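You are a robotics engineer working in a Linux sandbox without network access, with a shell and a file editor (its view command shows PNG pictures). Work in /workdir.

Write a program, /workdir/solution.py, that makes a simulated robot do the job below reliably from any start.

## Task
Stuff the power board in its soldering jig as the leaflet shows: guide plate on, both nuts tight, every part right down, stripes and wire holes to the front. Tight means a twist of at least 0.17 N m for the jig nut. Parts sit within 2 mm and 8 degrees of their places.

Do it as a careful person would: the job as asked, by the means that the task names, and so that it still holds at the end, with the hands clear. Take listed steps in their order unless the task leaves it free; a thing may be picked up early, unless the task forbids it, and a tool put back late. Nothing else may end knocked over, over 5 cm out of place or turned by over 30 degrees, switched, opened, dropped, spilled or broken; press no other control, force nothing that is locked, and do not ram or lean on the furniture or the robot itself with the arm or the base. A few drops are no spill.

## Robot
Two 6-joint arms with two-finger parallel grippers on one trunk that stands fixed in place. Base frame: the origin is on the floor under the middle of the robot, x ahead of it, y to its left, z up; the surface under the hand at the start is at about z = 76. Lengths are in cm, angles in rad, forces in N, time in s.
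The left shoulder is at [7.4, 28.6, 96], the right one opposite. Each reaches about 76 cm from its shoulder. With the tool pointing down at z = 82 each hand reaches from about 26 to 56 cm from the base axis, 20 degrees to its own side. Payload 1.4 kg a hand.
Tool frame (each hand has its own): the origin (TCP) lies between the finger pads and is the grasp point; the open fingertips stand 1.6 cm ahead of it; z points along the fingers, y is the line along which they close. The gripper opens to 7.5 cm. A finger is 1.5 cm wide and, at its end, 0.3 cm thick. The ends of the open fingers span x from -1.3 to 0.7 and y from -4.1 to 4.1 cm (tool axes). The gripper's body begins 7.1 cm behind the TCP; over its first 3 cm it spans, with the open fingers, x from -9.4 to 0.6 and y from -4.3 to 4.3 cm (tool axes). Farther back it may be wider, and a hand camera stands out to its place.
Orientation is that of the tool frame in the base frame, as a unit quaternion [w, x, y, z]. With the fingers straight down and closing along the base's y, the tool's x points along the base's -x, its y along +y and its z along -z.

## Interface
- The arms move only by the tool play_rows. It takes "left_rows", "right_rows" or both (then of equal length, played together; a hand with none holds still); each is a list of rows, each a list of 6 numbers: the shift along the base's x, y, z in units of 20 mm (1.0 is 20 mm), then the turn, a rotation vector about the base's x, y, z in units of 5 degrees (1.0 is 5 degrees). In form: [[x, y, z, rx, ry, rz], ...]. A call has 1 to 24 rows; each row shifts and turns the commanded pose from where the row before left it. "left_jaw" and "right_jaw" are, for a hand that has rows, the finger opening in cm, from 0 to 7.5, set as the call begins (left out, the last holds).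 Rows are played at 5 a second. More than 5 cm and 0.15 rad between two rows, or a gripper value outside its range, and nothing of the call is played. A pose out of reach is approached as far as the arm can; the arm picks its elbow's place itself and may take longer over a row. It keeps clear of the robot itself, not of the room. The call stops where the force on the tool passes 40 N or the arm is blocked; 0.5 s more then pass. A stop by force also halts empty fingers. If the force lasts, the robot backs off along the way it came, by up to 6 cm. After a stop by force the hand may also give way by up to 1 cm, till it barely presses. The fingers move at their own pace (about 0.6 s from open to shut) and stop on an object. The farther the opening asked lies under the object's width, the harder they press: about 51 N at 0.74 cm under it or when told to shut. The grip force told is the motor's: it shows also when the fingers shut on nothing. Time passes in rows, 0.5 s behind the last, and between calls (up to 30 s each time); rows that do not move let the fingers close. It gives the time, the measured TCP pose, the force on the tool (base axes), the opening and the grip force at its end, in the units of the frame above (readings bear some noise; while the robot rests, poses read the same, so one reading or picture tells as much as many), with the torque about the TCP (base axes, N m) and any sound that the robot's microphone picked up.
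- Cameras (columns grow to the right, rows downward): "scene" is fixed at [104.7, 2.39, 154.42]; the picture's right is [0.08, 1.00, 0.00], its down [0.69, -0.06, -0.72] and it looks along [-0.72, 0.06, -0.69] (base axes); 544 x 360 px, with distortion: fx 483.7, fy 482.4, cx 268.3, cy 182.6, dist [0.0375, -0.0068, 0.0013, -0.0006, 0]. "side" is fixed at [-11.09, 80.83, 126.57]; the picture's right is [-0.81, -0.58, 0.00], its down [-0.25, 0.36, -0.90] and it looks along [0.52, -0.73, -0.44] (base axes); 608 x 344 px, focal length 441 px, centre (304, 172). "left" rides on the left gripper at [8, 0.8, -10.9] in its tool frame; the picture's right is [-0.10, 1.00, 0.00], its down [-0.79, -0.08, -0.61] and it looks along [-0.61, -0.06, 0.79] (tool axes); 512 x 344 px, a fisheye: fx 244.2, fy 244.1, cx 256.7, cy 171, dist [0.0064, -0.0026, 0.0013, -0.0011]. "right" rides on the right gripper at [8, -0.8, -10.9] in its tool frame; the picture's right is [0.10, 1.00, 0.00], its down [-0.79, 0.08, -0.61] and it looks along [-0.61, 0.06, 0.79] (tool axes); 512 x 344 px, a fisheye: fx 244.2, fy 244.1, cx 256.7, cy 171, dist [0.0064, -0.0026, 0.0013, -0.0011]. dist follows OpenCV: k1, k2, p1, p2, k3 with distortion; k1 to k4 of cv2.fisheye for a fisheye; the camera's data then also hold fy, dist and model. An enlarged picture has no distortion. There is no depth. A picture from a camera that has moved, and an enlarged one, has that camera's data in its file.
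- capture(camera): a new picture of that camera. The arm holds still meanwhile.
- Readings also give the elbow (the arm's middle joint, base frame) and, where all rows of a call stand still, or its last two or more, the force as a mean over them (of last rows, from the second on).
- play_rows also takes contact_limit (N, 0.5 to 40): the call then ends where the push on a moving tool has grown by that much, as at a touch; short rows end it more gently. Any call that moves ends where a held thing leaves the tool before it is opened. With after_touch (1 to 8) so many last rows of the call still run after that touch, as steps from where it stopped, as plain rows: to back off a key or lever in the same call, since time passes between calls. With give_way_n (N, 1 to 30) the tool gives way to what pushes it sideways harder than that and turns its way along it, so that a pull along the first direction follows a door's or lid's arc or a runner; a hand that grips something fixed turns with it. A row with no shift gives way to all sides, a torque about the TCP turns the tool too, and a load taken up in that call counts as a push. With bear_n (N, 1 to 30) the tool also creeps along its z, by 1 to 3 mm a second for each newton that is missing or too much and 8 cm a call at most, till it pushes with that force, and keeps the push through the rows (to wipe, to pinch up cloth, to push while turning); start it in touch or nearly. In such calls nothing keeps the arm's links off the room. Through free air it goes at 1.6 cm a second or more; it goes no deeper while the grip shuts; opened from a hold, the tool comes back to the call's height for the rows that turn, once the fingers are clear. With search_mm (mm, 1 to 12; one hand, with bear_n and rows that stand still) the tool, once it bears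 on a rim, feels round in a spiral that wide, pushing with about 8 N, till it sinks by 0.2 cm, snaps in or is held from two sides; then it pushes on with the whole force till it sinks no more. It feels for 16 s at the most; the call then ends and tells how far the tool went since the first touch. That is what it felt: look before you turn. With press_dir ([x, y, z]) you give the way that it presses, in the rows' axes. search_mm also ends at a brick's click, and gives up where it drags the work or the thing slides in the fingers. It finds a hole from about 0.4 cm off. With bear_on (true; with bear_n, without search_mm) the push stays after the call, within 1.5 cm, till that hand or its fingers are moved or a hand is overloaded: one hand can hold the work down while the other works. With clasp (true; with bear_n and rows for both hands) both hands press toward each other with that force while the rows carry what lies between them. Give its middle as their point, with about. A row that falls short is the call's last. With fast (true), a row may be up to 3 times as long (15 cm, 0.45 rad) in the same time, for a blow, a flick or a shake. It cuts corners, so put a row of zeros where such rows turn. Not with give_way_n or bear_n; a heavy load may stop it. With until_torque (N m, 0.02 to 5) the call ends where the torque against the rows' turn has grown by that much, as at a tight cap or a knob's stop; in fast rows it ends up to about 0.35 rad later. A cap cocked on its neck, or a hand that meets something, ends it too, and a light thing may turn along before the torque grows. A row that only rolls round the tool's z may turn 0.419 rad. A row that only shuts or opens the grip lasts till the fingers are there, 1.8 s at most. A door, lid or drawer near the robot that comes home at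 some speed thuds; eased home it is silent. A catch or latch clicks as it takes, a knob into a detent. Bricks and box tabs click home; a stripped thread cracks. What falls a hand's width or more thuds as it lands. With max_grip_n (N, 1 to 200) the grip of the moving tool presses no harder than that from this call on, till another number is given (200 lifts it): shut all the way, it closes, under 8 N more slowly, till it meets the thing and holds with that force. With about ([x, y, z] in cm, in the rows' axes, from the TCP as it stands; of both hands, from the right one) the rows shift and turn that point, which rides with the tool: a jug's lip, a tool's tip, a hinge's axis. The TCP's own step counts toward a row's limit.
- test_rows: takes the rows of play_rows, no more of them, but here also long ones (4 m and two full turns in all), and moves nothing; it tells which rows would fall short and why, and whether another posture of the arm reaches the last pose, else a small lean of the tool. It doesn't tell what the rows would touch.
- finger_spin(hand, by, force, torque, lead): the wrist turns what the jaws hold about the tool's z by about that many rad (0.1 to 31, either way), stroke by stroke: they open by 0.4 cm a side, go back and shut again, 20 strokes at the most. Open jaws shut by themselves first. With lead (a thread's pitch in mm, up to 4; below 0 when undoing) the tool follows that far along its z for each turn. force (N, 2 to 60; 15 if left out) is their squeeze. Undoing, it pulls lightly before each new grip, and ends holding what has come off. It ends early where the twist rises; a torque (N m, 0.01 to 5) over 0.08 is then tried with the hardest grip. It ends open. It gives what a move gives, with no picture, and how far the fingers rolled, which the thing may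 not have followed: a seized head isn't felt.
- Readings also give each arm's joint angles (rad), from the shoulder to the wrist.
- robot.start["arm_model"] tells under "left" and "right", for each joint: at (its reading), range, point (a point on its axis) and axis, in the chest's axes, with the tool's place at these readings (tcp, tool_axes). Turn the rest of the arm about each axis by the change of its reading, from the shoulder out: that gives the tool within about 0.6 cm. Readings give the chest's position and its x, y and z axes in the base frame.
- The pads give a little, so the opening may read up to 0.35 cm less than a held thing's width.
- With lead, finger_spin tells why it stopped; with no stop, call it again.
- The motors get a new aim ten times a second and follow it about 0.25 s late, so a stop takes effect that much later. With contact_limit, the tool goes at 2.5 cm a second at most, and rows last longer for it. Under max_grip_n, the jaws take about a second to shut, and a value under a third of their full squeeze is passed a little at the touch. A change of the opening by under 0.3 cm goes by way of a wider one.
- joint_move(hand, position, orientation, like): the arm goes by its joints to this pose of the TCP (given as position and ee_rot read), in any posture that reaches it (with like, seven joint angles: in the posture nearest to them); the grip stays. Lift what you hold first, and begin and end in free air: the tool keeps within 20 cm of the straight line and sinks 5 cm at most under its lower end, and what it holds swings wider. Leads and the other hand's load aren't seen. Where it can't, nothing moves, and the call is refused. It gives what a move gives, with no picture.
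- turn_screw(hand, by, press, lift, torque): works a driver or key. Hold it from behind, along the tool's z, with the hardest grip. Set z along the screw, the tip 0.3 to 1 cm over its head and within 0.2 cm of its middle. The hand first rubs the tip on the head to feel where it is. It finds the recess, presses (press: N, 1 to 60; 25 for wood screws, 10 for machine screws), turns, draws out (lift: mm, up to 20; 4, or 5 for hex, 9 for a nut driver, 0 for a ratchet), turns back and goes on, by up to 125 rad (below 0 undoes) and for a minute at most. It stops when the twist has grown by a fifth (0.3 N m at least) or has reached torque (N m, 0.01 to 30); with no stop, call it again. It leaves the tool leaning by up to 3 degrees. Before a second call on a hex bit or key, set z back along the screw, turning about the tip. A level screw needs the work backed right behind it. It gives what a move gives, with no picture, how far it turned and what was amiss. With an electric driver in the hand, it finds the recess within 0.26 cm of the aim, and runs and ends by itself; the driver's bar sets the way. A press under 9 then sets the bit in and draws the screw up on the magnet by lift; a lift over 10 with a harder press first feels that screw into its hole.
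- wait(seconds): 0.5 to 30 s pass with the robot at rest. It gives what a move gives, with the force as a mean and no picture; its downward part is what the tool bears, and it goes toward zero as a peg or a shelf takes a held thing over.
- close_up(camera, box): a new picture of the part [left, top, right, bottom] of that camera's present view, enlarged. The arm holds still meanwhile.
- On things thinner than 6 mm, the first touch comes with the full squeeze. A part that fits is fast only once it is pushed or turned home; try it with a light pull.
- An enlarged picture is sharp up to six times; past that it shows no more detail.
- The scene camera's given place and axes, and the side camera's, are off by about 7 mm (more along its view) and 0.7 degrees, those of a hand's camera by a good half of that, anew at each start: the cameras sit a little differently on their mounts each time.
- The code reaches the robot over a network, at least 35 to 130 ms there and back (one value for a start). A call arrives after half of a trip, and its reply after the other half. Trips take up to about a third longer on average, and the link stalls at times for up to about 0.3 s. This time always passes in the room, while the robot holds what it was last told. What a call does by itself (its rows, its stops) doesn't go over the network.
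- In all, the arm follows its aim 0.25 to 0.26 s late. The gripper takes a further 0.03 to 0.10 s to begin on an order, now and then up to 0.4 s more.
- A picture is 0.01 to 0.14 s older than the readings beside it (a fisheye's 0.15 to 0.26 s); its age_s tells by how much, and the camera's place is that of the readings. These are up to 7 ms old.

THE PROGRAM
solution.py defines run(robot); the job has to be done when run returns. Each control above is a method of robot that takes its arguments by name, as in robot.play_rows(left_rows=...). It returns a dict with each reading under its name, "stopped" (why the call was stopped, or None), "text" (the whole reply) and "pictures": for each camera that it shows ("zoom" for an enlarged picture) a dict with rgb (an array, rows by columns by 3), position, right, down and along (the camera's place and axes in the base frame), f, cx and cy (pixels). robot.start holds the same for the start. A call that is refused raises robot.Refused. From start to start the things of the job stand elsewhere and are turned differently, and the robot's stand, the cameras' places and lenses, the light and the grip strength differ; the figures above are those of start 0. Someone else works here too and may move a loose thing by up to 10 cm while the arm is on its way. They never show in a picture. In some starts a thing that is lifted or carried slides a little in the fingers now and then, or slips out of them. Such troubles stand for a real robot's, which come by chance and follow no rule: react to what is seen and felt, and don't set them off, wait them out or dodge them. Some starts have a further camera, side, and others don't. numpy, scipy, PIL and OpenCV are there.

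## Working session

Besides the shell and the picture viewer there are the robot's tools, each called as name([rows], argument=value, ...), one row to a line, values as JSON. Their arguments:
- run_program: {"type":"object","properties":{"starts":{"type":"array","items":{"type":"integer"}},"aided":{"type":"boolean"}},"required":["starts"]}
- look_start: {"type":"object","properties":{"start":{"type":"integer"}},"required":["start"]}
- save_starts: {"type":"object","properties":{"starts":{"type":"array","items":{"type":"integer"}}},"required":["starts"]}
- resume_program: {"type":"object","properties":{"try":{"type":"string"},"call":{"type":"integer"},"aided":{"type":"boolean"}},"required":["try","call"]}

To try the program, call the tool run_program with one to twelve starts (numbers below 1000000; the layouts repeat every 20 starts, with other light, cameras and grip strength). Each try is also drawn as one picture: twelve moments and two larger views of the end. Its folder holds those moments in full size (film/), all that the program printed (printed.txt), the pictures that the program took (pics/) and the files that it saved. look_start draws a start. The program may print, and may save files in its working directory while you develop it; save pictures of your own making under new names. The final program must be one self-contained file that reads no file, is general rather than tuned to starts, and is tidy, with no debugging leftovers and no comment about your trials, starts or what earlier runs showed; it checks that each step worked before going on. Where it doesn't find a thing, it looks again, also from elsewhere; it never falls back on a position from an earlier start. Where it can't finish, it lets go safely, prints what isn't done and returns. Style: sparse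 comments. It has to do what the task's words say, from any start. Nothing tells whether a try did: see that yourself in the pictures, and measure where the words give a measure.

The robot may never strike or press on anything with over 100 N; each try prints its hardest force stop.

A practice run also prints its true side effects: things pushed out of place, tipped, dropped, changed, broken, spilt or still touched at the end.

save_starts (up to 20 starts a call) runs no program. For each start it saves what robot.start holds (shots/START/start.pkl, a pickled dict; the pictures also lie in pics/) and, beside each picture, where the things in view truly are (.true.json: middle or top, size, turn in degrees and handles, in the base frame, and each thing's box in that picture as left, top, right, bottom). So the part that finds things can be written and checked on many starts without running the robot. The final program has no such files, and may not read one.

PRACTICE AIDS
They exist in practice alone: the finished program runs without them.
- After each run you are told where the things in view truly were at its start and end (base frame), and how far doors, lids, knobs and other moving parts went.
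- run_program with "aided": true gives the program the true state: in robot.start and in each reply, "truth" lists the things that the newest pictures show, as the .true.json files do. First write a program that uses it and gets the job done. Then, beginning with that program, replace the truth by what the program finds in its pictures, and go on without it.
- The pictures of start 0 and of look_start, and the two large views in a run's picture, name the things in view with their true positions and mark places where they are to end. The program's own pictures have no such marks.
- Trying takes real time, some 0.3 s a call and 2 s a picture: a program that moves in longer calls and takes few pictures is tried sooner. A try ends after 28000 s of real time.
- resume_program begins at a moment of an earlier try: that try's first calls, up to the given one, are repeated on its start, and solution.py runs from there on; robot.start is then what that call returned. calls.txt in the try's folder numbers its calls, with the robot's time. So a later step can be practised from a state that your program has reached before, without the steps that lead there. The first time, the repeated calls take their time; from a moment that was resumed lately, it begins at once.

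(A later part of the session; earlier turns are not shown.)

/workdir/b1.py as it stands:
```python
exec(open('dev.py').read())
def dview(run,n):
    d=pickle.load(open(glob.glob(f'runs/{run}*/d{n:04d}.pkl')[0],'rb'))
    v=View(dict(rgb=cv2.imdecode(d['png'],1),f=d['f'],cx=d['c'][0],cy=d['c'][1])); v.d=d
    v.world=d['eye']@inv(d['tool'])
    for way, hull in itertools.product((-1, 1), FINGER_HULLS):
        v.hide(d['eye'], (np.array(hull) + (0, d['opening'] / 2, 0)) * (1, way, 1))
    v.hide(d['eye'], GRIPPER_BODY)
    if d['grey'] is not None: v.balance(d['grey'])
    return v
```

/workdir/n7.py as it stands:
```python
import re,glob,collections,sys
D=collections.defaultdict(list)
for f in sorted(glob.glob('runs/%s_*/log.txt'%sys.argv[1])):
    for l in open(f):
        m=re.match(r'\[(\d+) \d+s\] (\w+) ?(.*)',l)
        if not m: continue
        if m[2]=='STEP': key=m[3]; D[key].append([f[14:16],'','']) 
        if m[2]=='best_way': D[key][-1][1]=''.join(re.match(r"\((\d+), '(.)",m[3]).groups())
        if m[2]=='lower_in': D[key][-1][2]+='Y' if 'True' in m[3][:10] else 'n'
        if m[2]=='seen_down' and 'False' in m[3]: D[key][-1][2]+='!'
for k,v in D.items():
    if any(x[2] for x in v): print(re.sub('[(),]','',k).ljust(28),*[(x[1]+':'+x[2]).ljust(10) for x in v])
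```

```bash
cd /workdir; cat src/a_look.py
```

```text
# Colours relative to the fingers' grey: red against green, yellow against blue, brightness.
PALETTE = [("grey", (-0.05, -0.07, 0.19)), ("grey", (-0.03, -0.05, 0.28)), ("grey", (-0.04, -0.03, 0.08)),
           ("black", (0.0, 0.0, -0.03)), ("black", (0.0, 0.05, -0.15)), ("black", (0.15, 0.05, -0.1)),
           ("bench", (-0.27, 0.0, 0.06)), ("bench", (-0.2, 0.05, -0.05)),
           ("green", (-0.55, 0.0, 0.15)), ("green", (-0.9, 0.05, 0.1)), ("green", (-0.3, -0.02, 0.22)),
           ("green", (-0.55, 0.2, 0.05)),
           ("khaki", (0.03, 0.25, 0.22)), ("khaki", (0.04, 0.3, 0.12)),
           ("brown", (0.3, 0.2, 0.05)), ("brown", (0.38, 0.3, -0.05)), ("brown", (0.2, 0.12, 0.08)),
           ("pink", (0.18, 0.05, 0.23)), ("pink", (0.25, 0.12, 0.18)),
           ("red", (1.05, 0.55, 0.1)), ("orange", (0.75, 0.73, 0.15)),
           ("yellow", (0.24, 0.75, 0.17)),
           ("blue", (-0.25, -0.65, 0.1)), ("blue", (-0.05, -0.35, 0.03))]

# The inner edge, tip and outer edge of a finger in tool axes, y measured from its pad.
FINGER = [((-2.29, 0.01, -0.43), (-0.55, 0, 1.6), 10), ((-0.55, 0, 1.6), (0.45, 0, 1.6), 6),
          ((0.48, 0.02, 1.67), (0.55, 0.17, 1.67), 3), ((0.6, 0.305, 1.42), (0.58, 0.84, -1.48), 10)]
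FINGER_HULLS = [[(0.65, 0.3, 1.67), (0.5, 0, 1.67), (-0.55, 0, 1.6), (-2.3, 0, -0.4), (0.8, 0.75, -1.5), (0.8, 0, -1.5)],
                [(-2.3, 0, -0.4), (0.8, 0.75, -1.5), (0.8, 0, -1.5), (1.1, 2.6, -5), (1.1, 2.6, -7), (1.1, 0, -7), (-7, 0.2, -6)]]
GRIPPER_BODY = [(x, y, z) for x in (-9, 1.0) for y in (-5.5, 5.5) for z in (-6.9, -9)]
PAD = np.array([-0.2, 0, 1.2])


def finger_edges(opening):
    left = [line(*[np.multiply(p, (1, -1, 1)) - (0, opening / 2, 0) for p in (b, a)], n, 1) for a, b, n in FINGER]
    right = [line(*[np.add(p, (0, opening / 2, 0)) for p in (a, b)], n, 1) for a, b, n in FINGER]
    return np.vstack(left + right) * [1, 1, 1, 1, 1, 1, -1]


def hold(point, lean):
    """A grasp in a thing's axes: the fingers close along its length and the camera is at its front."""
    return pose(point, rz(90) @ ry(-lean) @ DOWN)


def inside(x, y, cx, cy, w, h):
    return (abs(x - cx) < w / 2) & (abs(y - cy) < h / 2)


# The kit. Each thing's axes: x along its length, -y to its front, z up.

WINDOWS = {
    "two-way terminal": [(-7.2, -5.1)],
    "three-way terminal": [(-2.4, -5.1), (2.4, -5.1), (7.2, -5.1)],
    "relay": [(-8.0, -2.2), (-4.4, -2.2), (4.4, -2.2), (8.0, -2.2)],
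    "small capacitor": [(4.4, 1.0), (7.8, 1.0)],
    "film capacitor": [(-8.0, 0.6), (-4.2, 0.6)],
    "ring choke": [(-2.0, 4.8)],
    "transformer": [(-7.2, 4.0)],
    "large capacitor": [(3.0, 4.5), (7.4, 4.5)],
}
SIZES = {"two-way terminal": (1.8, 1.4, 2.1), "three-way terminal": (2.4, 1.4, 2.1), "relay": (2.0, 1.6, 2.1),
         "small capacitor": (1.6, 1.6, 2.5), "film capacitor": (2.6, 1.2, 2.2), "ring choke": (2.8, 1.6, 3.3),
         "transformer": (4.2, 3.5, 3.1), "large capacitor": (2.5, 2.5, 3.5), "nut": (2.4, 2.4, 0.8)}
ROUND = ("small capacitor", "large capacitor")
STUDS, PITCH = [(11.4, 1.8), (-11.4, 0.0)], 0.1
SINK = (0.0, 1.2, 3.4, 1.4)
HANDLE = (0.0, -2.0, 3.0, 1.4)
# Heights above the guide plate's top, once that is on.
BOARD_TOP, FOAM_TOP, MAT_TOP, TIGHT_NUT_TOP = -0.7, -2.2, -2.7, 1.36


class Large:
    cell, extent, levels, enough = 0.3, 15.5, (0,), 0.2
    hang, place = 3.0, None

    def image(self, view):
        return view.contrast(*self.colours)

    def hide(self, view, T):
        view.hide(T, self.rim[:, :3], 4)
        x, y, w, h, top = self.blocks[0]
        view.hide(T, np.vstack([corners(x, y, w, h, 0), corners(x, y, w, h, top)]))

    def match(self, view, T, slack, level=False):
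        """Refines a pose that is within about slack cm of the thing's. Gives None if the thing isn't there."""
        turn = 0.03 * slack + 0.005
        spread = np.r_[[slack] * 3, [0.003 if level else turn] * 2, turn]
        reach = min(20.0, slack * view.f / max(T[2, 3], 10))
        guesses = [T]
        if reach > 5:
            guesses.append(view.fit(T, self.border, spread, np.geomspace(reach, 4, 4), self.image(view) * 30)[0])
        T, _ = max((view.fit(T, self.edges, spread, (4, 2.5, 1.5, 1.5), view.redness) for T in guesses), key=lambda fit: fit[1])
        T, share = view.fit(T, self.edges, (1, 1, 1, 0.03, 0.03, 0.03) if level else spread, (1.5,), view.redness)
        view.covariance = view.covariance * self.doubt ** 2
        return T if share > 0.6 and view.points > 40 else None

    def match_held(self, view, T, gripped):
        seen = self.match(view, T, 0.5)
        return self.match(view, T, 2.0) if seen is None else seen

    def seek(self, view, centre, radius, yaws):
        """Searches a view for the thing lying level near a point."""
        for height in (0, 1.5, -1.5):
            fits, turns = [], (0, 180)[:1 + (np.ptp(yaws) > 180)]
            for T, turn in itertools.product(view.scan(self, centre + (0, 0, height), radius, yaws)[:1], turns):
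                fit = self.match(view, view.world @ T @ pose(R=rz(turn)), 2.0)
                if fit is not None:
                    fits.append((view.points, fit))
            if fits:
                return self.match(view, max(fits, key=lambda f: f[0])[1], 0.3)
        return None


class Plate(Large):
    name, colours, doubt = "guide plate", ("khaki",), 2
    length, grasp = HANDLE[2], hold((*HANDLE[:2], 2.3), 0)
    openings = [(x, y, SIZES[k][0] + 0.08, SIZES[k][1] + 0.08, k in ROUND) for k in WINDOWS for x, y in WINDOWS[k]]
    openings.append((0.0, 1.2, 3.78, 1.78, False))
    rims = np.vstack([ring(x, y, w / 2, 0, 1) if round_ else outline(x, y, w, h, 0, 1) for x, y, w, h, round_ in openings])
    rim = outline(0, 0, 24.4, 13.4, 0, -1, 0.6)

    def __init__(self):
        self.blocks = [(*HANDLE, 2.2)]

    def edges(self, eye):
        return unblocked(np.vstack([self.rims, lowered(self.rim, 0.4 * facing(self.rim, eye))]), eye, self.blocks)

    def border(self, eye):
        rim = signed(self.rim, -COLOUR)
        return unblocked(np.vstack([signed(self.rims[::2], COLOUR), rim, rim]), eye, self.blocks)

    def stencil(self, x, y):
        holes = np.any([inside(x, y, *o[:4]) for o in self.openings], axis=0)
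        return 2.0 * (inside(x, y, 0, 0, 24.4, 13.4) & ~holes) - inside(x, y, 0, 0, 25.4, 14.4)


class Board(Large):
    name, colours, doubt = "board", ("green",), 2
    length, grasp = SINK[2], hold((*SINK[:2], 2.7), 6)
    legs = {"two-way terminal": [(-0.4, 0), (0.4, 0)], "three-way terminal": [(-0.75, 0), (0, 0), (0.75, 0)],
            "relay": corners(0, 0, 1.2, 0.8, 0)[:, :2], "small capacitor": [(0, -0.375), (0, 0.375)],
            "film capacitor": [(-1, 0), (1, 0)], "ring choke": corners(0, 0, 1.8, 0.8, 0)[:, :2],
            "transformer": corners(0, 0, 2.0, 2.5, 0)[:, :2], "large capacitor": [(0, -0.5), (0, 0.5)]}
    pads = np.vstack([ring(x + i, y + j, 0.23, 0, -1, 6) for k, pins in legs.items() for x, y in WINDOWS[k] for i, j in pins])
    rim = outline(0, 0, 20, 13, 0)
    blocks = [(*SINK, 2.6)]

    def edges(self, eye):
        return unblocked(np.vstack([self.pads, lowered(self.rim, 0.16 * facing(self.rim, eye))]), eye, self.blocks)

    def border(self, eye):
        return signed(self.rim, -COLOUR)

    def stencil(self, x, y):
        return 2.0 * (inside(x, y, 0, 0, 20, 13) & ~inside(x, y, *SINK)) - inside(x, y, 0, 0, 22, 15)


class Jig(Large):
    name, colours, doubt = "jig", ("brown",), 5
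    rim = outline(0, 0, 24.96, 14.96, 0)
    label = np.vstack([outline(0, -7.15, 6, 0.5, 0, -1, 0.2), line((3, -7.3, 0), (3, -7, 0), 14, -1),
                       line((-3, -7, 0), (-3, -7.3, 0), 14, -1)])

    def edges(self, eye):
        return np.vstack([signed(self.rim[~facing(self.rim, eye + (0, -2, 0))], -COLOUR), self.label])

    def border(self, eye):
        foot = lowered(self.rim, 1.7 * facing(self.rim, eye))
        return np.vstack([signed(foot[::2], -COLOUR), signed(self.label[-28:], COLOUR)])

    def stencil(self, x, y):
        frame = inside(x, y, 0, 0, 25, 15) & ~inside(x, y, 0, 0, 19.4, 12.4) & ~inside(x, y, 0, -7.15, 6, 0.6)
        return 2.0 * frame - (inside(x, y, 0, 0, 27, 17) & ~inside(x, y, 0, 0, 16, 9))


class Block:
    """A small thing, gripped at a depth below its top. Its origin is the middle of its top."""
    cell, enough, agree, round_ = 0.1, 0.5, 0.65, False
    yaws, yaw_spread, likely = np.arange(-75, 76, 15), 0.15, (24, 0, 0)

    def __init__(self, name, depth, *colours):
        self.name, self.depth, self.colours = name, depth, colours
        self.length, self.width, self.height = SIZES[name]
        self.extent = np.hypot(self.length, self.width) / 2 + 0.5
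        self.levels, self.hang, self.rests = (0, -self.height), self.height + 0.7, FOAM_TOP + self.height

    def piece(self, view, T):
        """One of this kind, as it was just fitted to a view."""
        piece = copy.copy(self)
        piece.place, piece.sure = levelled(inv(view.world) @ T), view.share > self.agree + 0.1
        piece.merit = (piece.sure, round(view.share, 1), view.points)
        return piece

    def pinch(self, lean):
        """A grasp whose fingertips reach about equally deep at any lean."""
        return hold((0, 0, 0.7 * np.sin(np.radians(lean - 12)) - self.depth), lean) @ pose(-PAD)

    def bias(self, lean):
        """How far behind its true place it seems to be in the hand. A low block seen at a flat angle seems nearer."""
        return 0.05 if self.round_ else -0.1 - 0.006 * max(0, lean - 20) * (self.height < 2.5)

    def hide(self, view, T):
        top = ring(0, 0, self.length / 2, 0, n=12)[:, :3] if self.round_ else corners(0, 0, self.length, self.width, 0)
        view.hide(T, np.vstack([top, top - (0, 0, self.height + 0.5)]))

    def image(self, view):
        return view.contrast(*self.colours)

    def stencil(self, x, y):
        return 2.0 * inside(x, y, 0, 0, self.length, self.width) - inside(x, y, 0, 0, self.length + 0.8, self.width + 0.8)

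    def border(self, eye):
        return signed(prism(eye, self.length, self.width, 0, -self.height, self.round_)[0], -COLOUR)

    def edges(self, eye):
        return np.vstack(prism(eye, self.length - 0.04, self.width - 0.04, -0.01, 0.01 - self.height))

    def marked(self, view, T):
        """Whether the colours tell it from other things of a like outline."""
        return True

    def fit(self, view, T, spread, sunk=0.0, prior=None):
        """Refines a pose, of which the lowest cm may be sunk out of sight. Gives None if the thing isn't there."""
        def shown(model):
            return lambda eye: (lambda edges: edges[edges[:, 2] > sunk - self.height - 0.1])(model(eye))

        prior = T if prior is None else prior
        colour, pixels, slack = view.contrast(*self.colours) * 30, view.f / max(T[2, 3], 5), max(spread[:2])
        if slack > 0.3:
            T, _ = view.fit(T, shown(self.border), spread, np.geomspace(max(slack * pixels, 3), 3, 3), colour)
        T, share = view.fit(T, shown(self.edges), spread, (max(0.2 * pixels, 3), 3, 2, 1.5), colour, 3, prior)
        return T if share > self.agree and view.points > 20 else None

    def match(self, view, T, slack, height=0.4):
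        T = self.fit(view, T, (slack, slack, height, 0.002, 0.002, self.yaw_spread))
        return T if T is not None and self.marked(view, T) else None

    def match_held(self, view, T, gripped):
        """Refines its pose in the hand, where it may have slid since it was gripped."""
        turn = self.yaw_spread if self.round_ else 0.008
        best = self.fit(view, T, (0.1, 0.2, 0.15, 0.008, 0.006, turn), prior=gripped)
        points = 0 if best is None else view.points
        for slide in () if best is not None and view.share > 0.85 else (0, -0.4, 0.4):
            guess = T @ pose((0, 0, slide))
            seen = self.fit(view, guess, (0.15, 0.25, 0.3, 0.01, 0.008, turn))
            if seen is not None and view.share > 0.8 and view.points > 1.15 * points and norm(gap(T, seen)[:3]) < 0.9:
                best, points = seen, view.points
        return best

    def match_sunk(self, view, T):
        """Its pose in its window, where it may stand too high or askew."""
        fits, foot = [], np.array([0, 0, -self.height])
        for z, pitch, roll in ((0, 0, 0), (0.35, 0, 0), (0.7, 0, 0), (0.3, -10, 0), (0.3, 10, 0), (0.3, 0, -8), (0.3, 0, 8)):
            give, worth = (0.04, 0.8) if pitch or roll else (0.002, 1)
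            guess = T @ pose(foot + (0, 0, z), rx(pitch) @ ry(roll)) @ pose(-foot)
            seen = self.fit(view, guess, (0.1, 0.1, 0.15, give, give, self.yaw_spread), 1.0)
            fits.append((view.points * worth, seen))
        return max(fits, key=lambda fit: fit[0])[1]


class Terminal(Block):
    """A block with wire holes in its front."""

    def __init__(self, name, depth, holes, *colours):
        super().__init__(name, depth, *colours)
        front = pose((0, -self.width / 2, 0), rx(90))
        rims = np.vstack([outline(x, -0.7, 0.4, 0.56, 0, 1, 0.14) for x in holes])
        self.holes = np.c_[apply(front, rims[:, :3]), rims[:, 3:6] @ front[:3, :3].T, rims[:, 6]]
        self.spots = np.array([[(x, -self.width / 2, z) for x in holes] for z in (-0.7, -1.5)])

    def shows_front(self, eye):
        return bool(eye[1] < -0.3 * norm(eye))

    def edges(self, eye):
        body = prism(eye, self.length - 0.04, self.width - 0.04, -0.01, 0.06 - self.height)
        return np.vstack([*body] + [self.holes] * self.shows_front(eye))

    def marked(self, view, T):
        holes, wall = view.sample(view.project(T, self.spots))[..., 1]
        return not self.shows_front(inv(T)[:3, 3]) or (holes < 0.85 * wall).all()


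class Choke(Block):
    enough = 0.35
    MIDDLE, CORE, WINDING = np.array([0, 0, -1.4]), 0.75, 0.45

    def __init__(self, *args):
        super().__init__(*args)
        self.levels = (-0.7, -1.6)

    def stencil(self, x, y):
        return 2.0 * inside(x, y, 0, 0, 2.2, 1.0) - inside(x, y, 0, 0, 3.2, 2.0)

    def border(self, eye):
        return self.edges(eye)

    def edges(self, eye):
        base = signed(prism(eye, self.length - 0.03, self.width - 0.04, -2.33, 0.01 - self.height)[0], 1)
        toward = (eye - base[:, :3]) / norm(eye - base[:, :3], axis=1, keepdims=True)
        passing = base[:, None, :3] + toward[:, None] * np.arange(0, 4, 0.2)[:, None] - self.MIDDLE
        base = base[(np.hypot(norm(passing[..., ::2], axis=2) - self.CORE, passing[..., 1]) > 0.65).all(1)]
        a = np.radians(np.arange(-20, 201, 8))
        out, along = np.c_[np.cos(a), 0 * a, np.sin(a)], np.c_[-np.sin(a), 0 * a, np.cos(a)]
        core = self.MIDDLE + self.CORE * out
        side = np.cross(along, eye - core)
        side *= np.sign((side * out).sum(1, keepdims=True)) / norm(side, axis=1, keepdims=True)
        return np.vstack([base, np.c_[core + self.WINDING * side, np.cross(eye - core, side), np.full(len(a), -COLOUR)]])

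    def marked(self, view, T):
        return view.share_of(T, line((-1.3, -0.8, -2.5), (1.3, -0.8, -2.5), 12), "black", "bench", "brown") > 0.6


class Can(Block):
    """An upright capacitor with a bright top in a dark rim, and a stripe down its front."""
    round_, enough, yaws = True, 0.3, np.zeros(1)

    def __init__(self, name, depth, disc, stripe, *colours):
        super().__init__(name, depth, *colours)
        self.disc, self.stripe, self.levels = disc, stripe, (0,)

    def image(self, view):
        brightness = np.log(view.smooth[..., 0] + 10)
        bright = np.clip(5 * (brightness - cv2.GaussianBlur(brightness, (0, 0), 5)), -1, 1)
        return np.where(view.where("grey", "blue", "black"), bright, 0)

    def stencil(self, x, y):
        r = np.hypot(x, y)
        return 1.0 * (abs(r - self.disc + 0.2) < 0.15) - (abs(r - (self.disc + self.length / 2) / 2) < 0.09)

    def border(self, eye):
        disc = ring(0, 0, self.disc, 0, -1, 40)
        return disc[(disc[:, 1] > 0) | (abs(disc[:, 0]) > self.stripe + 0.05)]

    def edges(self, eye):
        r = self.length / 2
        rim = ring(0, 0, r - 0.02, -0.05, 1, 40)
        x, y = self.stripe, -np.sqrt(r ** 2 - self.stripe ** 2)
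        stripe = [line((-x, y, -0.3), (-x, y, -self.height), 12, -1), line((x, y, -self.height), (x, y, -0.3), 12, -1),
                  line((-x, y, -self.height), (x, y, -self.height), 6, -1)]
        return np.vstack([self.border(eye), rim[~facing(rim, eye)]] + stripe * int(eye[1] < -abs(eye[0]) / 2))

    def marked(self, view, T):
        wall = np.vstack([ring(0, 0, self.length / 2, z) for z in (-0.3, -0.7, -1.1)])
        wall = wall[facing(wall, inv(T)[:3, 3]) & (abs(wall[:, 0]) > self.stripe + 0.1)]
        return view.share_of(T, np.vstack([wall, ring(0, 0, self.disc + 0.1, 0)]), *self.colours) > 0.3


class Knurled(Block):
    round_, agree, yaws, yaw_spread, likely = True, 0.72, np.zeros(1), 0.002, (-2, -7, 0)

    def __init__(self, *args):
        super().__init__(*args)
        self.hang, self.rests = 2.2, MAT_TOP + 1.2

    def stencil(self, x, y):
        r = np.hypot(x, y)
        return 2.0 * (r < 1.2) - (r < 1.6)

    def edges(self, eye):
        top, foot = ring(0, 0, 1.228, -0.05, n=48), ring(0, 0, 1.246, -0.86, n=48)
        return np.vstack([top[~facing(top, eye)], foot[facing(foot, eye)], ring(0, 0, 0.316, 0, 1, 12)])

    def marked(self, view, T):
        return view.share_of(T, ring(0, 0, 0.8, 0), *self.colours) > 0.7

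    def height_on(self, view, axis, guess):
        """Its height on a stud, or None if it isn't seen there."""
        spread = (0.03, 0.03, 0.3, 0.002, 0.002, 0.002)
        T, share = view.fit(view.world @ raised(axis, guess), self.edges, spread, (7, 3, 2, 1.5), least=3)
        return gap(axis, inv(view.world) @ T)[2] if share > 0.55 and self.marked(view, T) else None


NUT = Knurled("nut", 0.25, "yellow", "khaki")
PARTS = [Terminal("two-way terminal", 0.68, (-0.41, 0.41), "grey"),
         Terminal("three-way terminal", 0.68, (-0.74, 0, 0.74), "green", "bench"),
         Block("relay", 0.68, "orange", "red"),
         Can("small capacitor", 0.95, 0.587, 0.305, "blue"),
         Block("film capacitor", 0.78, "yellow"),
         Choke("ring choke", 1.3, "orange", "yellow", "red"),
         Block("transformer", 0.9, "blue"),
         Can("large capacitor", 1.1, 1.04, 0.48, "black", "brown", "bench")]
```

```bash
cd /workdir; cat src/a_geom.py src/b_view.py; cat harness.py x6.py build.py cl.py
```

```text
import copy
import itertools

import cv2
import numpy as np
from numpy.linalg import inv, norm
from scipy.spatial.transform import Rotation

DOWN = np.diag([-1.0, 1.0, -1.0])


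def rot(vector):
    return cv2.Rodrigues(np.array(vector, float))[0]


def rotvec(R):
    return Rotation.from_matrix(R).as_rotvec()


def rx(degrees):
    return rot([np.radians(degrees), 0, 0])


def ry(degrees):
    return rot([0, np.radians(degrees), 0])


def rz(degrees):
    return rot([0, 0, np.radians(degrees)])


def pose(p=(0, 0, 0), R=np.eye(3)):
    T = np.eye(4)
    T[:3, :3], T[:3, 3] = R, p
    return T


def nudge(v):
    return pose(v[:3], rot(v[3:]))


def gap(A, B):
    """Shift and turn that take pose A to pose B, in A's axes."""
    D = inv(A) @ B
    return np.r_[D[:3, 3], rotvec(D[:3, :3])]


def offset(A, B):
    """The gap in cm and degrees."""
    return gap(A, B) * np.r_[1, 1, 1, np.degrees([1, 1, 1])]


def apply(T, X):
    return np.asarray(X, float) @ T[:3, :3].T + T[:3, 3]


def raised(T, height):
    return pose((0, 0, height)) @ T


def levelled(T):
    return pose(T[:3, 3], rz(yaw_of(T)))


def apart(A, B):
    return norm(A[:2, 3] - B[:2, 3])


def yaw_of(T):
    return np.degrees(np.arctan2(T[1, 0] - T[0, 1], T[0, 0] + T[1, 1]))


def tilt_of(T):
    return np.degrees(np.arccos(np.clip(T[2, 2], -1, 1)))


# An edge model has a row for each point: place, tangent, and the sign of the step in brightness toward the
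# tangent's right as seen from the camera (0 if unknown). Outlines run so that their right is outward.
# A sign of size COLOUR stands for a step in how much a pixel has of the thing's colour.
COLOUR = 2


def signed(edges, sign):
    return np.c_[edges[:, :6], np.full(len(edges), sign)]


def line(a, b, n, sign=0):
    a, b = np.array(a, float), np.array(b, float)
    t = (np.arange(n)[:, None] + 1) / (n + 1)
    return np.c_[a + (b - a) * t, np.tile(np.r_[(b - a) / norm(b - a), sign], (n, 1))]


def corners(x, y, w, h, z):
    return np.array([(x + i * w / 2, y + j * h / 2, z) for i, j in ((-1, -1), (1, -1), (1, 1), (-1, 1))])


def outline(x, y, w, h, z, sign=0, step=0.3):
    c = corners(x, y, w, h, z)
    return np.vstack([line(c[i - 1], c[i], max(2, int(norm(c[i] - c[i - 1]) / step)), sign) for i in range(4)])


def ring(x, y, r, z, sign=0, n=24):
    a = np.arange(n) * 2 * np.pi / n
    return np.c_[x + r * np.cos(a), y + r * np.sin(a), z + 0 * a, -np.sin(a), np.cos(a), 0 * a, sign + 0 * a]


def facing(edges, eye):
    """Which points of a level outline belong to a wall that the eye sees from outside."""
    return ((eye[:2] - edges[:, :2]) * np.c_[edges[:, 4], -edges[:, 3]]).sum(1) > 0


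def lowered(edges, depth):
    return edges - np.outer(np.broadcast_to(depth, len(edges)), [0, 0, 1, 0, 0, 0, 0])


def unblocked(edges, eye, blocks):
    """The points that the eye sees past some upright blocks, each given as (x, y, length, width, top)."""
    bounds = np.array([[(x - w / 2 - 0.15, y - h / 2 - 0.15, -1), (x + w / 2 + 0.15, y + h / 2 + 0.15, top + 0.1)]
                       for x, y, w, h, top in blocks])
    X = edges[:, None, None, :3]
    t = (bounds - X) / (eye - X + 1e-9)
    enter, leave = t.min(2).max(2), t.max(2).min(2)
    return edges[~((enter < leave) & (leave > 0)).any(1)]


def prism(eye, w, h, top, foot, round_=False, step=0.15):
    """Silhouette of an upright block or cylinder, and the edges inside it."""
    if round_:
        rim = ring(0, 0, w / 2, top, n=int(np.pi * w / step))
        half = np.arccos(min(w / 2 / norm(eye[:2]), 1))
        posts = [(w / 2 * np.cos(a), w / 2 * np.sin(a)) for a in np.arctan2(eye[1], eye[0]) + np.array([-half, half])]
        sides = [line((*posts[0], top), (*posts[0], foot), 10), line((*posts[1], foot), (*posts[1], top), 10)]
    else:
        rim = outline(0, 0, w, h, top, step=step)
        c = corners(0, 0, w, h, top)
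        seen = [eye[0] < -w / 2, eye[1] < -h / 2, eye[0] > w / 2, eye[1] > h / 2]
        down = np.array([0, 0, foot - top])
        sides = [line(*((c[i], c[i] + down) if seen[(i + 1) % 4] else (c[i] + down, c[i])), 10)
                 for i in range(4) if seen[i] != seen[(i + 1) % 4]]
    near = facing(rim, eye)
    return np.vstack([lowered(rim, near * (top - foot))] + sides), rim[near]


class View:
    """An undistorted picture from a hand's camera. Poses given to it map a thing's axes to the camera's."""

    def __init__(self, picture):
        self.rgb = picture["rgb"]
        self.f = picture["f"]
        self.centre = np.array([picture["cx"], picture["cy"]])
        self.size = np.array(self.rgb.shape[1::-1])
        self.smooth = cv2.GaussianBlur(self.rgb.astype(np.float32), (0, 0), 0.7)
        self.hidden = np.zeros(self.rgb.shape[:2], np.uint8)

    def project(self, T, X):
        Y = apply(T, X)
        return Y[..., :2] / np.maximum(Y[..., 2:], 0.5) * self.f + self.centre

    def hide(self, T, X, margin=3):
        hull = cv2.convexHull(np.clip(self.project(T, X), -5000, 5000).astype(np.int32))
        cv2.fillConvexPoly(self.hidden, hull, 1)
        cv2.polylines(self.hidden, [hull], True, 1, 2 * margin)

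    def shows(self, u, margin=3):
        inside = ((u > margin) & (u < self.size - 1 - margin)).all(-1)
        i = np.clip(np.rint(u), 0, self.size - 1).astype(int)
        return inside & (self.hidden[i[..., 1], i[..., 0]] == 0)

    def sample(self, u, image=None):
        u = np.asarray(u, np.float32)
        flat = u.reshape(-1, 2)
        flat = np.resize(flat, (len(flat) // 1024 + 1, 1024, 2))
        image = self.smooth if image is None else image
        out = cv2.remap(image, flat, None, cv2.INTER_LINEAR, borderMode=cv2.BORDER_REPLICATE)
        return out.reshape((-1,) + image.shape[2:])[:u.size // 2].reshape(u.shape[:-1] + image.shape[2:])

    def normals(self, T, edges):
        u = self.project(T, edges[:, :3])
        t = self.project(T, edges[:, :3] + 0.01 * edges[:, 3:6]) - u
        t /= norm(t, axis=1, keepdims=True) + 1e-9
        return u, np.c_[-t[:, 1], t[:, 0]]

    def find_edges(self, T, edges, reach, colour=None, least=2.0):
        """For each model point, the strongest step in the picture along its normal."""
        u, n = self.normals(T, edges)
        s = np.arange(-reach - 1, reach + 1.01, 0.5)
        t = np.c_[n[:, 1], -n[:, 0]]
        spots = u[:, None, None] + n[:, None, None] * s[:, None, None] + t[:, None, None] * np.array([-1.5, 0, 1.5])[:, None]
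        profile = self.sample(spots).mean(2)
        if colour is not None:
            profile = np.where(np.abs(edges[:, 6:, None]) == COLOUR, self.sample(spots, colour).mean(2)[..., None], profile)
        step = profile[:, 2:] - profile[:, :-2]
        power = norm(step, axis=2) * (step.sum(2) * edges[:, 6:] >= 0)
        s = s[1:-1]
        k = np.arange(len(u))
        i = np.argmax((power * np.exp(-0.5 * (s / reach) ** 2))[:, 1:-1], axis=1) + 1
        for _ in range(2):
            i = np.clip(i + (power[k, i + 1] > power[k, i]) - (power[k, i - 1] > power[k, i]), 1, len(s) - 2)
        a, b, c = power[k, i - 1], power[k, i], power[k, i + 1]
        d = s[i] + 0.5 * np.clip(0.5 * (a - c) / np.minimum(a - 2 * b + c, -1e-6), -1, 1)
        seen = self.shows(u)
        found = u + n * d[:, None]
        return found, n, seen, seen & (b > least) & self.shows(found)

    def fit(self, T, model, spread, reaches=(6, 3, 1.5), colour=None, least=2.0, prior=None):
        """Moves T till the model's edges lie on the picture's. Returns it with the share of points that agree."""
        prior = T if prior is None else prior
        weight = 1 / np.maximum(np.asarray(spread, float), 1e-6)
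        for reach in reaches:
            edges = model(inv(T)[:3, 3]) if callable(model) else model
            found, n, seen, good = self.find_edges(T, edges, reach, colour, least)
            X, found, n = edges[good, :3], found[good], n[good]
            for _ in range(4):
                Y = apply(T, X)
                miss = ((Y[:, :2] / Y[:, 2:] * self.f + self.centre - found) * n).sum(1)
                g = np.c_[n, -(n * Y[:, :2]).sum(1) / Y[:, 2]] * self.f / Y[:, 2:] @ T[:3, :3]
                J = np.c_[g, np.cross(X, g)]
                w = 1 / (1 + (miss / max(0.5, reach / 3)) ** 2) / max(0.7, reach / 3) ** 2
                H = J.T @ (J * w[:, None]) + np.diag(weight ** 2)
                T = T @ nudge(-np.linalg.solve(H, J.T @ (w * miss) + weight ** 2 * gap(prior, T)))
        self.covariance = inv(H)
        self.points = int((np.abs(miss) < 1).sum())
        self.share = self.points / max(seen.sum(), 12)
        return T, self.share

    def balance(self, grey):
        """Sorts the pixels by colour, given how the grey of the fingers looks."""
        c = self.smooth / (grey / grey.mean()).astype(np.float32)
        self.redness = np.maximum(c[..., 0] - c[..., 1], 0)
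        total = c.sum(2) + 10
        self.tint = np.dstack([3 * (c[..., 0] - c[..., 1]) / total,
                               3 * ((c[..., 0] + c[..., 1]) / 2 - c[..., 2]) / total,
                               0.2 * np.log(total / (grey.sum() + 10), dtype=np.float32)])
        tints = np.array([t for _, t in PALETTE], np.float32)
        self.labels = np.argmax(self.tint @ tints.T - (tints ** 2).sum(1) / 2, axis=2)

    def where(self, *colours):
        return np.isin([name for name, _ in PALETTE], colours)[self.labels] & (self.hidden == 0)

    def share_of(self, T, points, *colours):
        """The share of these points in sight that have one of the colours."""
        u = self.project(T, points[:, :3])
        u = np.rint(u[self.shows(u)]).astype(int)
        return self.where(*colours)[u[:, 1], u[:, 0]].sum() / max(len(u), 1)

    def contrast(self, *colours):
        """+1 on these colours, -1 on others, 0 where the view is hidden."""
        return cv2.GaussianBlur(2 * self.where(*colours).astype(np.float32) - (self.hidden == 0), (0, 0), 1.0)

    def scan(self, thing, centre, radius, yaws):
        """Level poses at the centre's height where the view is like a thing's stencil of +1 and -1, the best first."""
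        n, m = int(radius / thing.cell), int(thing.extent / thing.cell)
        grid = np.stack(np.meshgrid(*[np.arange(-n - m, n + m + 1) * thing.cell] * 2), -1)
        X, image, layers = np.dstack([grid, 0 * grid[..., 0]]) + centre, thing.image(self), []
        for level in thing.levels:
            u = self.project(self.world, X + (0, 0, level))
            layers.append(self.sample(u, image) * (self.shows(u) & (apply(self.world, X)[..., 2] > 1)))
        top, scores = cv2.GaussianBlur(np.min(layers, 0).astype(np.float32), (0, 0), 3 * thing.cell), []
        for yaw in yaws:
            local = grid[n:-n, n:-n] @ rz(yaw)[:2, :2]
            form = thing.stencil(local[..., 0], local[..., 1]).astype(np.float32)
            form /= 2 * np.where(form > 0, (form > 0).sum(), (form < 0).sum())
            scores.append(cv2.matchTemplate(top, form, cv2.TM_CCORR))
        best = np.max(scores, 0)
        peaks = np.argwhere((best > thing.enough) & (best == cv2.dilate(best, np.ones((15, 15)))))
        return [pose(X[j + m, i + m], rz(yaws[np.argmax([s[j, i] for s in scores])]))
                for j, i in sorted(peaks, key=lambda p: -best[tuple(p)])]


import pickle, time, traceback, sys
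np.set_printoptions(linewidth=200, suppress=True, precision=2)
class Dev:
    calls = 0; views = []; moves = []; clock = 0; n = 0; t0 = time.time(); infos = {}
def say(*a): print('[%d %.0fs]' % (Dev.calls, Dev.clock), *a, file=open('log.txt', 'a'))
def tell(*a): say(*a); print('[%d %.0fs]' % (Dev.calls, Dev.clock), *a)
def note(arm, word, home, corner):
    say(word, apply(inv(home) @ arm.tool @ arm.local, corner) - corner, arm.held_off(home), 'F', np.array(arm.reply[arm.side + '_ft_force']))
class Spy:
    def __init__(s, r): s._r = r; s.start = r.start; s.Refused = r.Refused
    def __getattr__(s, k):
        f = getattr(s._r, k)
        def g(**kw):
            r = f(**kw); Dev.calls += 1; Dev.clock = r.get('clock', Dev.clock)
            if 'truth' in r: Dev.truth = r['truth']
            if r.get('stopped') or k not in ('play_rows', 'close_up', 'capture') or 'bear_n' in kw or 'sound' in r['text'] or 'heard' in r['text']:
                say('CALL', k, {a: b for a, b in kw.items() if 'rows' not in a}, [l for l in r['text'].split('\n') if not l.startswith(('left_', 'right_', 'chest', 'clock', 'left j', 'right j'))])
            return r
        return g
def flush():
    for v in Dev.views:
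        im = v.rgb.copy()
        im[v.hidden > 0] = im[v.hidden > 0] * 0.8
        for T, e, share in v.marks:
            for u in v.project(T, e[:, :3]):
                if np.abs(u).max() < 3000: cv2.circle(im, (int(u[0] * 16), int(u[1] * 16)), 10, (255, 0, 255) if share > 0.6 else (255, 0, 0), -1, cv2.LINE_AA, 4)
        cv2.putText(im, '%d %s' % (v.call, ' '.join('%.2f' % m[2] for m in v.marks)), (4, 14), 0, 0.45, (255, 255, 0), 1)
        cv2.imwrite('o%04d.jpg' % v.call, im[:, :, ::-1])
        ok, png = cv2.imencode('.png', v.rgb)
        pickle.dump(dict(png=png, f=v.f, c=v.centre, world=v.world, marks=[(m[0], m[2]) for m in v.marks], **v.info), open('d%04d.pkl' % v.call, 'wb'))
    Dev.views = []
_look, _fit, _play = Arm.look, View.fit, Arm.play
def look(s, *a, **k):
    flush()
    v = _look(s, *a, **k); v.call = Dev.calls; v.marks = []
    job = Dev.job
    v.info = dict(side=s.side, eye=s.eye, tool=s.tool, opening=s.opening, grey=s.grey, q=s.q, load=s.load and s.load.name, local=s.local,
                  plate=job.plate.place, jig=job.jig.place, blocks=list(job.plate.blocks))
    Dev.views.append(v); return v
def fit(s, T, model, spread, reaches=(6, 3, 1.5), *a, **k):
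    T, share = _fit(s, T, model, spread, reaches, *a, **k)
    if reaches[-1] < 3 and reaches != (4, 2.5, 1.5, 1.5) and hasattr(s, 'marks'): s.marks.append((T, model(inv(T)[:3, 3]) if callable(model) else model, share))
    return T, share
def play(s, commands, *a, **k):
    q, c, b = s.q, s.command, s.band
    r = _play(s, commands, *a, **k)
    Dev.moves.append((Dev.calls, s.side, q, c, np.array(commands), s.q, b, k.get('free', True), s.tool, s.reply.get(s.side + '_ft_force') + s.reply[s.side + '_wrist_torque'] + s.reply[s.side + '_position'] + s.reply[s.side + '_joint angles'], sys._getframe(1).f_code.co_name))
    return r
Arm.look, View.fit, Arm.play = look, fit, play
def show(T): return np.r_[T[:3, 3], np.degrees(rotvec(T[:3, :3]))]
def trace(cls, name, fmt):
    f = getattr(cls, name)
    def g(s, *a, **k):
        n = Dev.calls; r = f(s, *a, **k); say(name, fmt(s, a, k, r, Dev.calls - n)); return r
    setattr(cls, name, g)
trace(Arm, 'settle', lambda s, a, k, r, n: (bool(s.near(*a[:3], k.get('arc', False))), n, s.miss(a[0], a[2], k.get('arc', False))[0]))
trace(Arm, 'go', lambda s, a, k, r, n: (s.side, a[-1][:3, 3], 'miss', s.miss(a[-1], (0, 0, 0))[0]))
trace(Arm, 'grip', lambda s, a, k, r, n: (a, s.opening, s.squeeze))
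trace(Arm, 'held_off', lambda s, a, k, r, n: r)
trace(Arm, 'dip', lambda s, a, k, r, n: a)
trace(Arm, 'creep', lambda s, a, k, r, n: (s.held_off(a[0][-1][0], a[1]), 'F', np.array(s.reply[s.side + '_ft_force'])))
trace(Arm, 'bear', lambda s, a, k, r, n: (len(a[0]), 'F', np.array(s.reply[s.side + '_ft_force']), 'Tz', s.torque, s.reply['stopped']))
trace(Job, 'sight_small', lambda s, a, k, r, n: (a[1].name, [offset(s.plate.place, T) for T in r]))
trace(Job, 'sight_large', lambda s, a, k, r, n: (a[1].name, offset(s.jig.place, a[1].place)))
trace(Job, 'take_stock', lambda s, a, k, r, n: n and [(p.name[:5], gap(s.plate.place, p.place)[:3]) for p in s.loose])
trace(Job, 'turning_room', lambda s, a, k, r, n: (r[0].side, r[1:]))
trace(Job, 'best_way', lambda s, a, k, r, n: (r[0], r[1].side, r[2].place[:3, 3]))
trace(Job, 'regrip', lambda s, a, k, r, n: r)
trace(Job, 'twist', lambda s, a, k, r, n: (a[2], r, a[0].torque, a[0].squeeze))
trace(Job, 'firm_stroke', lambda s, a, k, r, n: r)
trace(Job, 'lower_in', lambda s, a, k, r, n: (r, n, a[2]))
trace(Job, 'seen_down', lambda s, a, k, r, n: (r, n))
trace(Job, 'anchor', lambda s, a, k, r, n: r)
_observe, _check, _bfit = Arm.observe, Job.check_load, Block.fit
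def observe(s, view, *a, **k):
    T = s.tool; r = _observe(s, view, *a, **k); say('observe', s.side, -s.miss(T, (0, 0, 0))[0], view.points); return r
def check(s, arm, view):
    L = arm.local; _check(s, arm, view); say('load', arm.load.name, True, 'NOT SEEN' if L is arm.local else offset(arm.gripped, arm.local), '%.2f' % view.marks[-1][2], view.points)
def bfit(s, view, T, spread, sunk=0.0, prior=None):
    r = _bfit(s, view, T, spread, sunk, prior)
    if sunk: say('sunkfit', s.name, r is not None and offset(T, r), '%.2f' % view.share, view.points)
    return r
Arm.observe, Job.check_load, Block.fit = observe, check, bfit
def noisy(s, *a):
    Exception.__init__(s, *a); say('TROUBLE', *a)
Trouble.__init__ = noisy
def run(robot):
    robot = Spy(robot)
    Dev.job = job = Job(robot)
    Dev.robot = robot
    try:
        script(job)
    except Exception:
        traceback.print_exc(file=sys.stdout)
    flush()
    pickle.dump(Dev.moves, open('moves.pkl', 'wb'))
    tell('END wall %.0f' % (time.time() - Dev.t0))
def script(job):
    out = []
    for i, step in enumerate(job.steps()):
        t, n = Dev.clock, Dev.calls
        say('STEP', step[0], step[2:][-1:])
        try:
            job.persist(*step[1:])
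        except (Trouble, Defeat, Dev.robot.Refused, np.linalg.LinAlgError) as e:
            tell('FAILED', step[0], e)
            break
        out.append('%s %d' % (step[0][:5], Dev.calls - n))
        if Dev.calls > 1300:
            tell('CUT SHORT')
            break
    print(', '.join(out))
    job.withdraw()
import sys,glob
src=''.join(open(f).read() for f in sorted(glob.glob('/workdir/src/*.py')))
if len(sys.argv)>1:
    src+=open('/workdir/harness.py').read()+'\n'+open(sys.argv[1]).read()
compile(src,'s','exec'); open('/workdir/solution.py','w').write(src)
import sys,re,glob
f=glob.glob('runs/'+sys.argv[1]+'/log.txt') or glob.glob('runs/'+sys.argv[1]+'/printed.txt')
a,b=int(sys.argv[2]),int(sys.argv[3]); pat=sys.argv[4] if len(sys.argv)>4 else ''
n=0
for l in open(f[0]):
    m=re.match(r'\[(\d+) ',l)
    if m: n=int(m[1])
    if a<=n<=b and re.search(pat,l): print(re.sub(r' +',' ',re.sub(r"array|[(),']",'',l)).replace('[ ','[').rstrip()[:220])
```

```bash
cd /workdir; python cl.py 030_start39 0 2000 'STEP|TROUBLE|FAILED|lower_in|seen_down|best_way' | tail -50; cat runs/030_start39/printed.txt; ls runs/030_start39 | grep -v '^[do][0-9]'
```

```text
[537 848s] lower_in np.True_ 10 False
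[541 851s] seen_down True 1
[541 851s] STEP relay -4.4 -2.2
[541 851s] best_way 39 left [42.75 -14.72 79.91]
[562 884s] lower_in np.True_ 9 False
[566 887s] seen_down True 1
[566 887s] STEP relay 4.4 -2.2
[566 887s] best_way 21 right [42.82 -21.58 79.81]
[592 924s] lower_in np.True_ 12 False
[596 928s] seen_down True 1
[596 928s] STEP relay 8.0 -2.2
[596 928s] best_way 15 right [42.9 -27.5 79.81]
[620 962s] lower_in np.True_ 14 False
[624 965s] seen_down True 1
[624 965s] STEP small capacitor 4.4 1.0
[624 965s] best_way 27 right [47.86 -21.56 80.14]
[654 1004s] lower_in np.True_ 20 False
[658 1008s] seen_down True 1
[658 1008s] STEP small capacitor 7.8 1.0
[658 1008s] best_way 21 right [47.95 -27.47 80.11]
[679 1039s] lower_in np.True_ 12 False
[683 1042s] seen_down True 1
[683 1042s] STEP film capacitor -8.0 0.6
[683 1042s] best_way 30 left [47.53 -8.28 79.9 ]
[702 1076s] lower_in np.True_ 9 False
[706 1080s] seen_down True 1
[706 1080s] STEP film capacitor -4.2 0.6
[706 1080s] best_way 48 left [47.58 -14.65 79.92]
[730 1114s] lower_in np.True_ 13 False
[734 1117s] seen_down True 1
[734 1117s] STEP ring choke -2.0 4.8
[734 1117s] best_way 51 right [53.29 -14.93 80.61]
[767 1167s] lower_in False 20 False
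[780 1186s] lower_in False 12 False
[796 1208s] lower_in False 15 True
[813 1233s] lower_in False 16 False
[827 1252s] lower_in False 13 False
[843 1276s] lower_in False 15 True
[858 1298s] lower_in False 14 True
[873 1323s] lower_in False 14 False
[892 1348s] lower_in False 18 False
[909 1372s] lower_in False 16 False
[915 1379s] seen_down False 3
[923 1389s] TROUBLE the fingers missed the ring choke
[966 1463s] TROUBLE cant find a ring choke
[1010 1540s] TROUBLE cant find a ring choke
[1054 1617s] TROUBLE cant find a ring choke
[1098 1694s] TROUBLE cant find a ring choke
[1142 1770s] TROUBLE cant find a ring choke
[1142 1770s] FAILED ring choke cant find a ring choke
Trying again: the hand didn't get round the relay
Trying again: the fingers missed the ring choke
Trying again: can't find a ring choke
Trying again: can't find a ring choke
Trying again: can't find a ring choke
Trying again: can't find a ring choke
[1142 1770s] FAILED ring choke can't find a ring choke
findi 18, board 36, guide 52, nut 188, nut 90, two-w 25, three 35, three 33, three 25, relay 39, relay 25, relay 30, relay 28, small 34, small 25, film  23, film  28
[1143 1773s] END wall 4982
calls.txt
film.png
log.txt
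moves.pkl
printed.txt
solution.py
```

```bash
cd /workdir; python n7.py 030; cat crop2.py; cat e1.py; cat n3.py
```

```text
two-way terminal -7.2 -5.1   12l:Y      12l:Y      12l:Y      12l:Y      12l:Y      12l:Y      12l:Y      12l:Y      12l:Y      12l:Y      12l:Y      12l:Y     
three-way terminal -2.4 -5.1 27r:Y      30l:nY     30l:Y      30l:Y      30l:Y      30l:Y      30l:Y      27r:Y      30l:nY     30l:Y      33l:Y      27r:Y     
three-way terminal 2.4 -5.1  12r:Y      18r:Y      15r:Y      18r:Y      15r:Y      21r:Y      12r:Y      15r:Y      18r:Y      12r:Y      18r:Y      15r:Y     
three-way terminal 7.2 -5.1  12r:Y      12r:Y      12r:Y      12r:Y      12r:Y      12r:Y      12r:Y      12r:Y      12r:Y      12r:Y      12r:Y      12r:Y     
relay -8.0 -2.2              21l:Y      18l:Y!Y    18l:Y      18l:Y      18l:Y      21l:Y      18l:Y      21l:Y      18l:Y      18l:Y      21l:Y      21l:Y     
relay -4.4 -2.2              39l:Y      39l:Y      39l:Y      39l:Y      39l:Y      39l:Y      39l:Y      42l:Y      36l:Y      39l:Y      42l:Y      39l:Y     
relay 4.4 -2.2               15r:Y      18r:Y      15r:nY     21r:Y      18r:nY     21r:Y      15r:Y      15r:nY     21r:Y      15r:Y      18r:Y      15r:Y     
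relay 8.0 -2.2               12r:Y      12r:Y      12r:Y      12r:Y      12r:Y      15r:Y      12r:Y      12r:Y      15r:Y      12r:Y      12r:Y      12r:Y     
small capacitor 4.4 1.0      21r:Y      24r:Y      24r:Y      27r:Y      24r:Y      27r:Y      21r:Y      24r:Y      27r:Y      21r:Y      27r:Y      24r:Y     
small capacitor 7.8 1.0      15r:Y      18r:Y      18r:Y      21r:Y      18r:Y      21r:Y      15r:Y      15r:Y      21r:Y      15r:Y      18r:Y      15r:Y     
film capacitor -8.0 0.6      33l:Y      30l:Y      30l:Y      30l:Y      30l:Y      30l:Y      30l:Y      33l:Y      30l:Y      30l:Y      33l:Y      33l:Y     
film capacitor -4.2 0.6      48l:Y      48l:Y      48l:Y      48l:Y      48l:nY     48l:Y      48l:Y      42r:Y      48l:Y      48l:Y      51l:Y      48l:Y     
ring choke -2.0 4.8          45r:Y      48r:Y      45r:Y      51r:Y      48r:Y      51r:nnnnnnnnnn! 45r:Y      45r:Y      51r:Y      45r:Y      48r:Y      45r:Y     
transformer -7.2 4.0         42l:Y      42l:Y      42l:Y      42l:Y      39l:Y      42l:Y      45l:Y      42l:Y      42l:Y      45l:Y      42l:Y     
large capacitor 3.0 4.5      33r:Y      36r:Y      33r:Y      39r:Y      36r:Y      33r:Y      33r:Y      39r:Y      33r:Y      36r:Y      33r:Y     
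large capacitor 7.4 4.5      24r:Y      27r:Y      27r:Y      30r:Y      27r:Y      24r:Y      24r:Y      30r:Y      24r:Y      27r:Y      24r:Y     
import sys,cv2,pickle,numpy as np
# raw and marked crops round the fingertips
ims=[]
for a in sys.argv[1:]:
    p=a.split(':'); run,n=p[0],int(p[1])
    d=pickle.load(open(f'runs/{run}/d{n:04d}.pkl','rb')); raw=cv2.imdecode(d['png'],1)[:,:,::-1]; o=cv2.imread(f'runs/{run}/o{n:04d}.jpg')
    if len(p)>2: x,y,w=map(int,p[2].split(','))
    else:
        Y=d['eye'][:3,:3]@np.array([0,0,1.6])+d['eye'][:3,3]; x,y=(Y[:2]/Y[2]*d['f']+d['c']).astype(int); w=int(d['f']*0.42)
    col=[]
    for im in (raw,o):
        im=cv2.copyMakeBorder(np.ascontiguousarray(im),w,w,w,w,0); col.append(cv2.resize(im[y+w//2:y+w//2+w,x+w//2:x+w//2+w],(380,380),interpolation=cv2.INTER_CUBIC))
    c=np.vstack(col); cv2.putText(c,run[-2:]+':%d'%n,(4,16),0,0.55,(0,255,255),1); ims.append(c)
cv2.imwrite('v/a.png',np.hstack(ims))
exec(open('b1.py').read().split('\n\n')[0] if False else ''.join(open('b1.py').readlines()[:10]))
def show(T): return np.r_[T[:3, 3], np.degrees(rotvec(T[:3, :3]))]
def rview(run,n):
    d=pickle.load(open(f'runs/{run}/d{n:04d}.pkl','rb'))
    v=View(dict(rgb=cv2.imdecode(d['png'],1),f=d['f'],cx=d['c'][0],cy=d['c'][1])); v.d=d; v.world=d['world']
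    for way, hull in itertools.product((-1, 1), FINGER_HULLS): v.hide(d['eye'], (np.array(hull) + (0, d['opening'] / 2, 0)) * (1, way, 1))
    v.hide(d['eye'], GRIPPER_BODY)
    v.balance(d['grey']); v.name=run[4:]+':%d'%n
    return v
exec(open('e1.py').read())
import re
np.set_printoptions(precision=2)
K={k.name:k for k in PARTS}
bad=0;tot=0
for run in sorted(glob.glob('runs/028_*'))+sys.argv[1:]:
    run=run[5:]
    for l in open('runs/%s/log.txt'%run):
        m=re.match(r'\[(\d+) \d+s\] STEP (.*) \(\((.*), (.*)\),\)',l)
        if m: name,win=m[2],(float(m[3]),float(m[4]))
        m=re.match(r'\[(\d+) \d+s\] (seen_down) (.*)',l)
        if not m: continue
        n=int(m[1]); v=rview(run,n); d=v.d; kind=K[name]
        home=d['plate']@pose((*win,BOARD_TOP+kind.height))
        eye=inv(v.world)[:3,3]; limit=norm(home[:2,3]-eye[:2])-1
        for x,y,w,h,top in d['blocks']:
            if norm(apply(d['plate'],(x,y,0))[:2]-eye[:2])<limit: v.hide(v.world@d['plate'],np.vstack([corners(x,y,w,h,0),corners(x,y,w,h,top)]),2)
        s=kind.match_sunk(v,v.world@home)
        o=None if s is None else offset(home,inv(v.world)@s); tot+=1
        if o is None or not within(o,(0.25,0.35,0.27,4,4,7)) or max(abs(o[3:5]))>0.5: print(run,n,name,m[3],o)
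print(tot)
```

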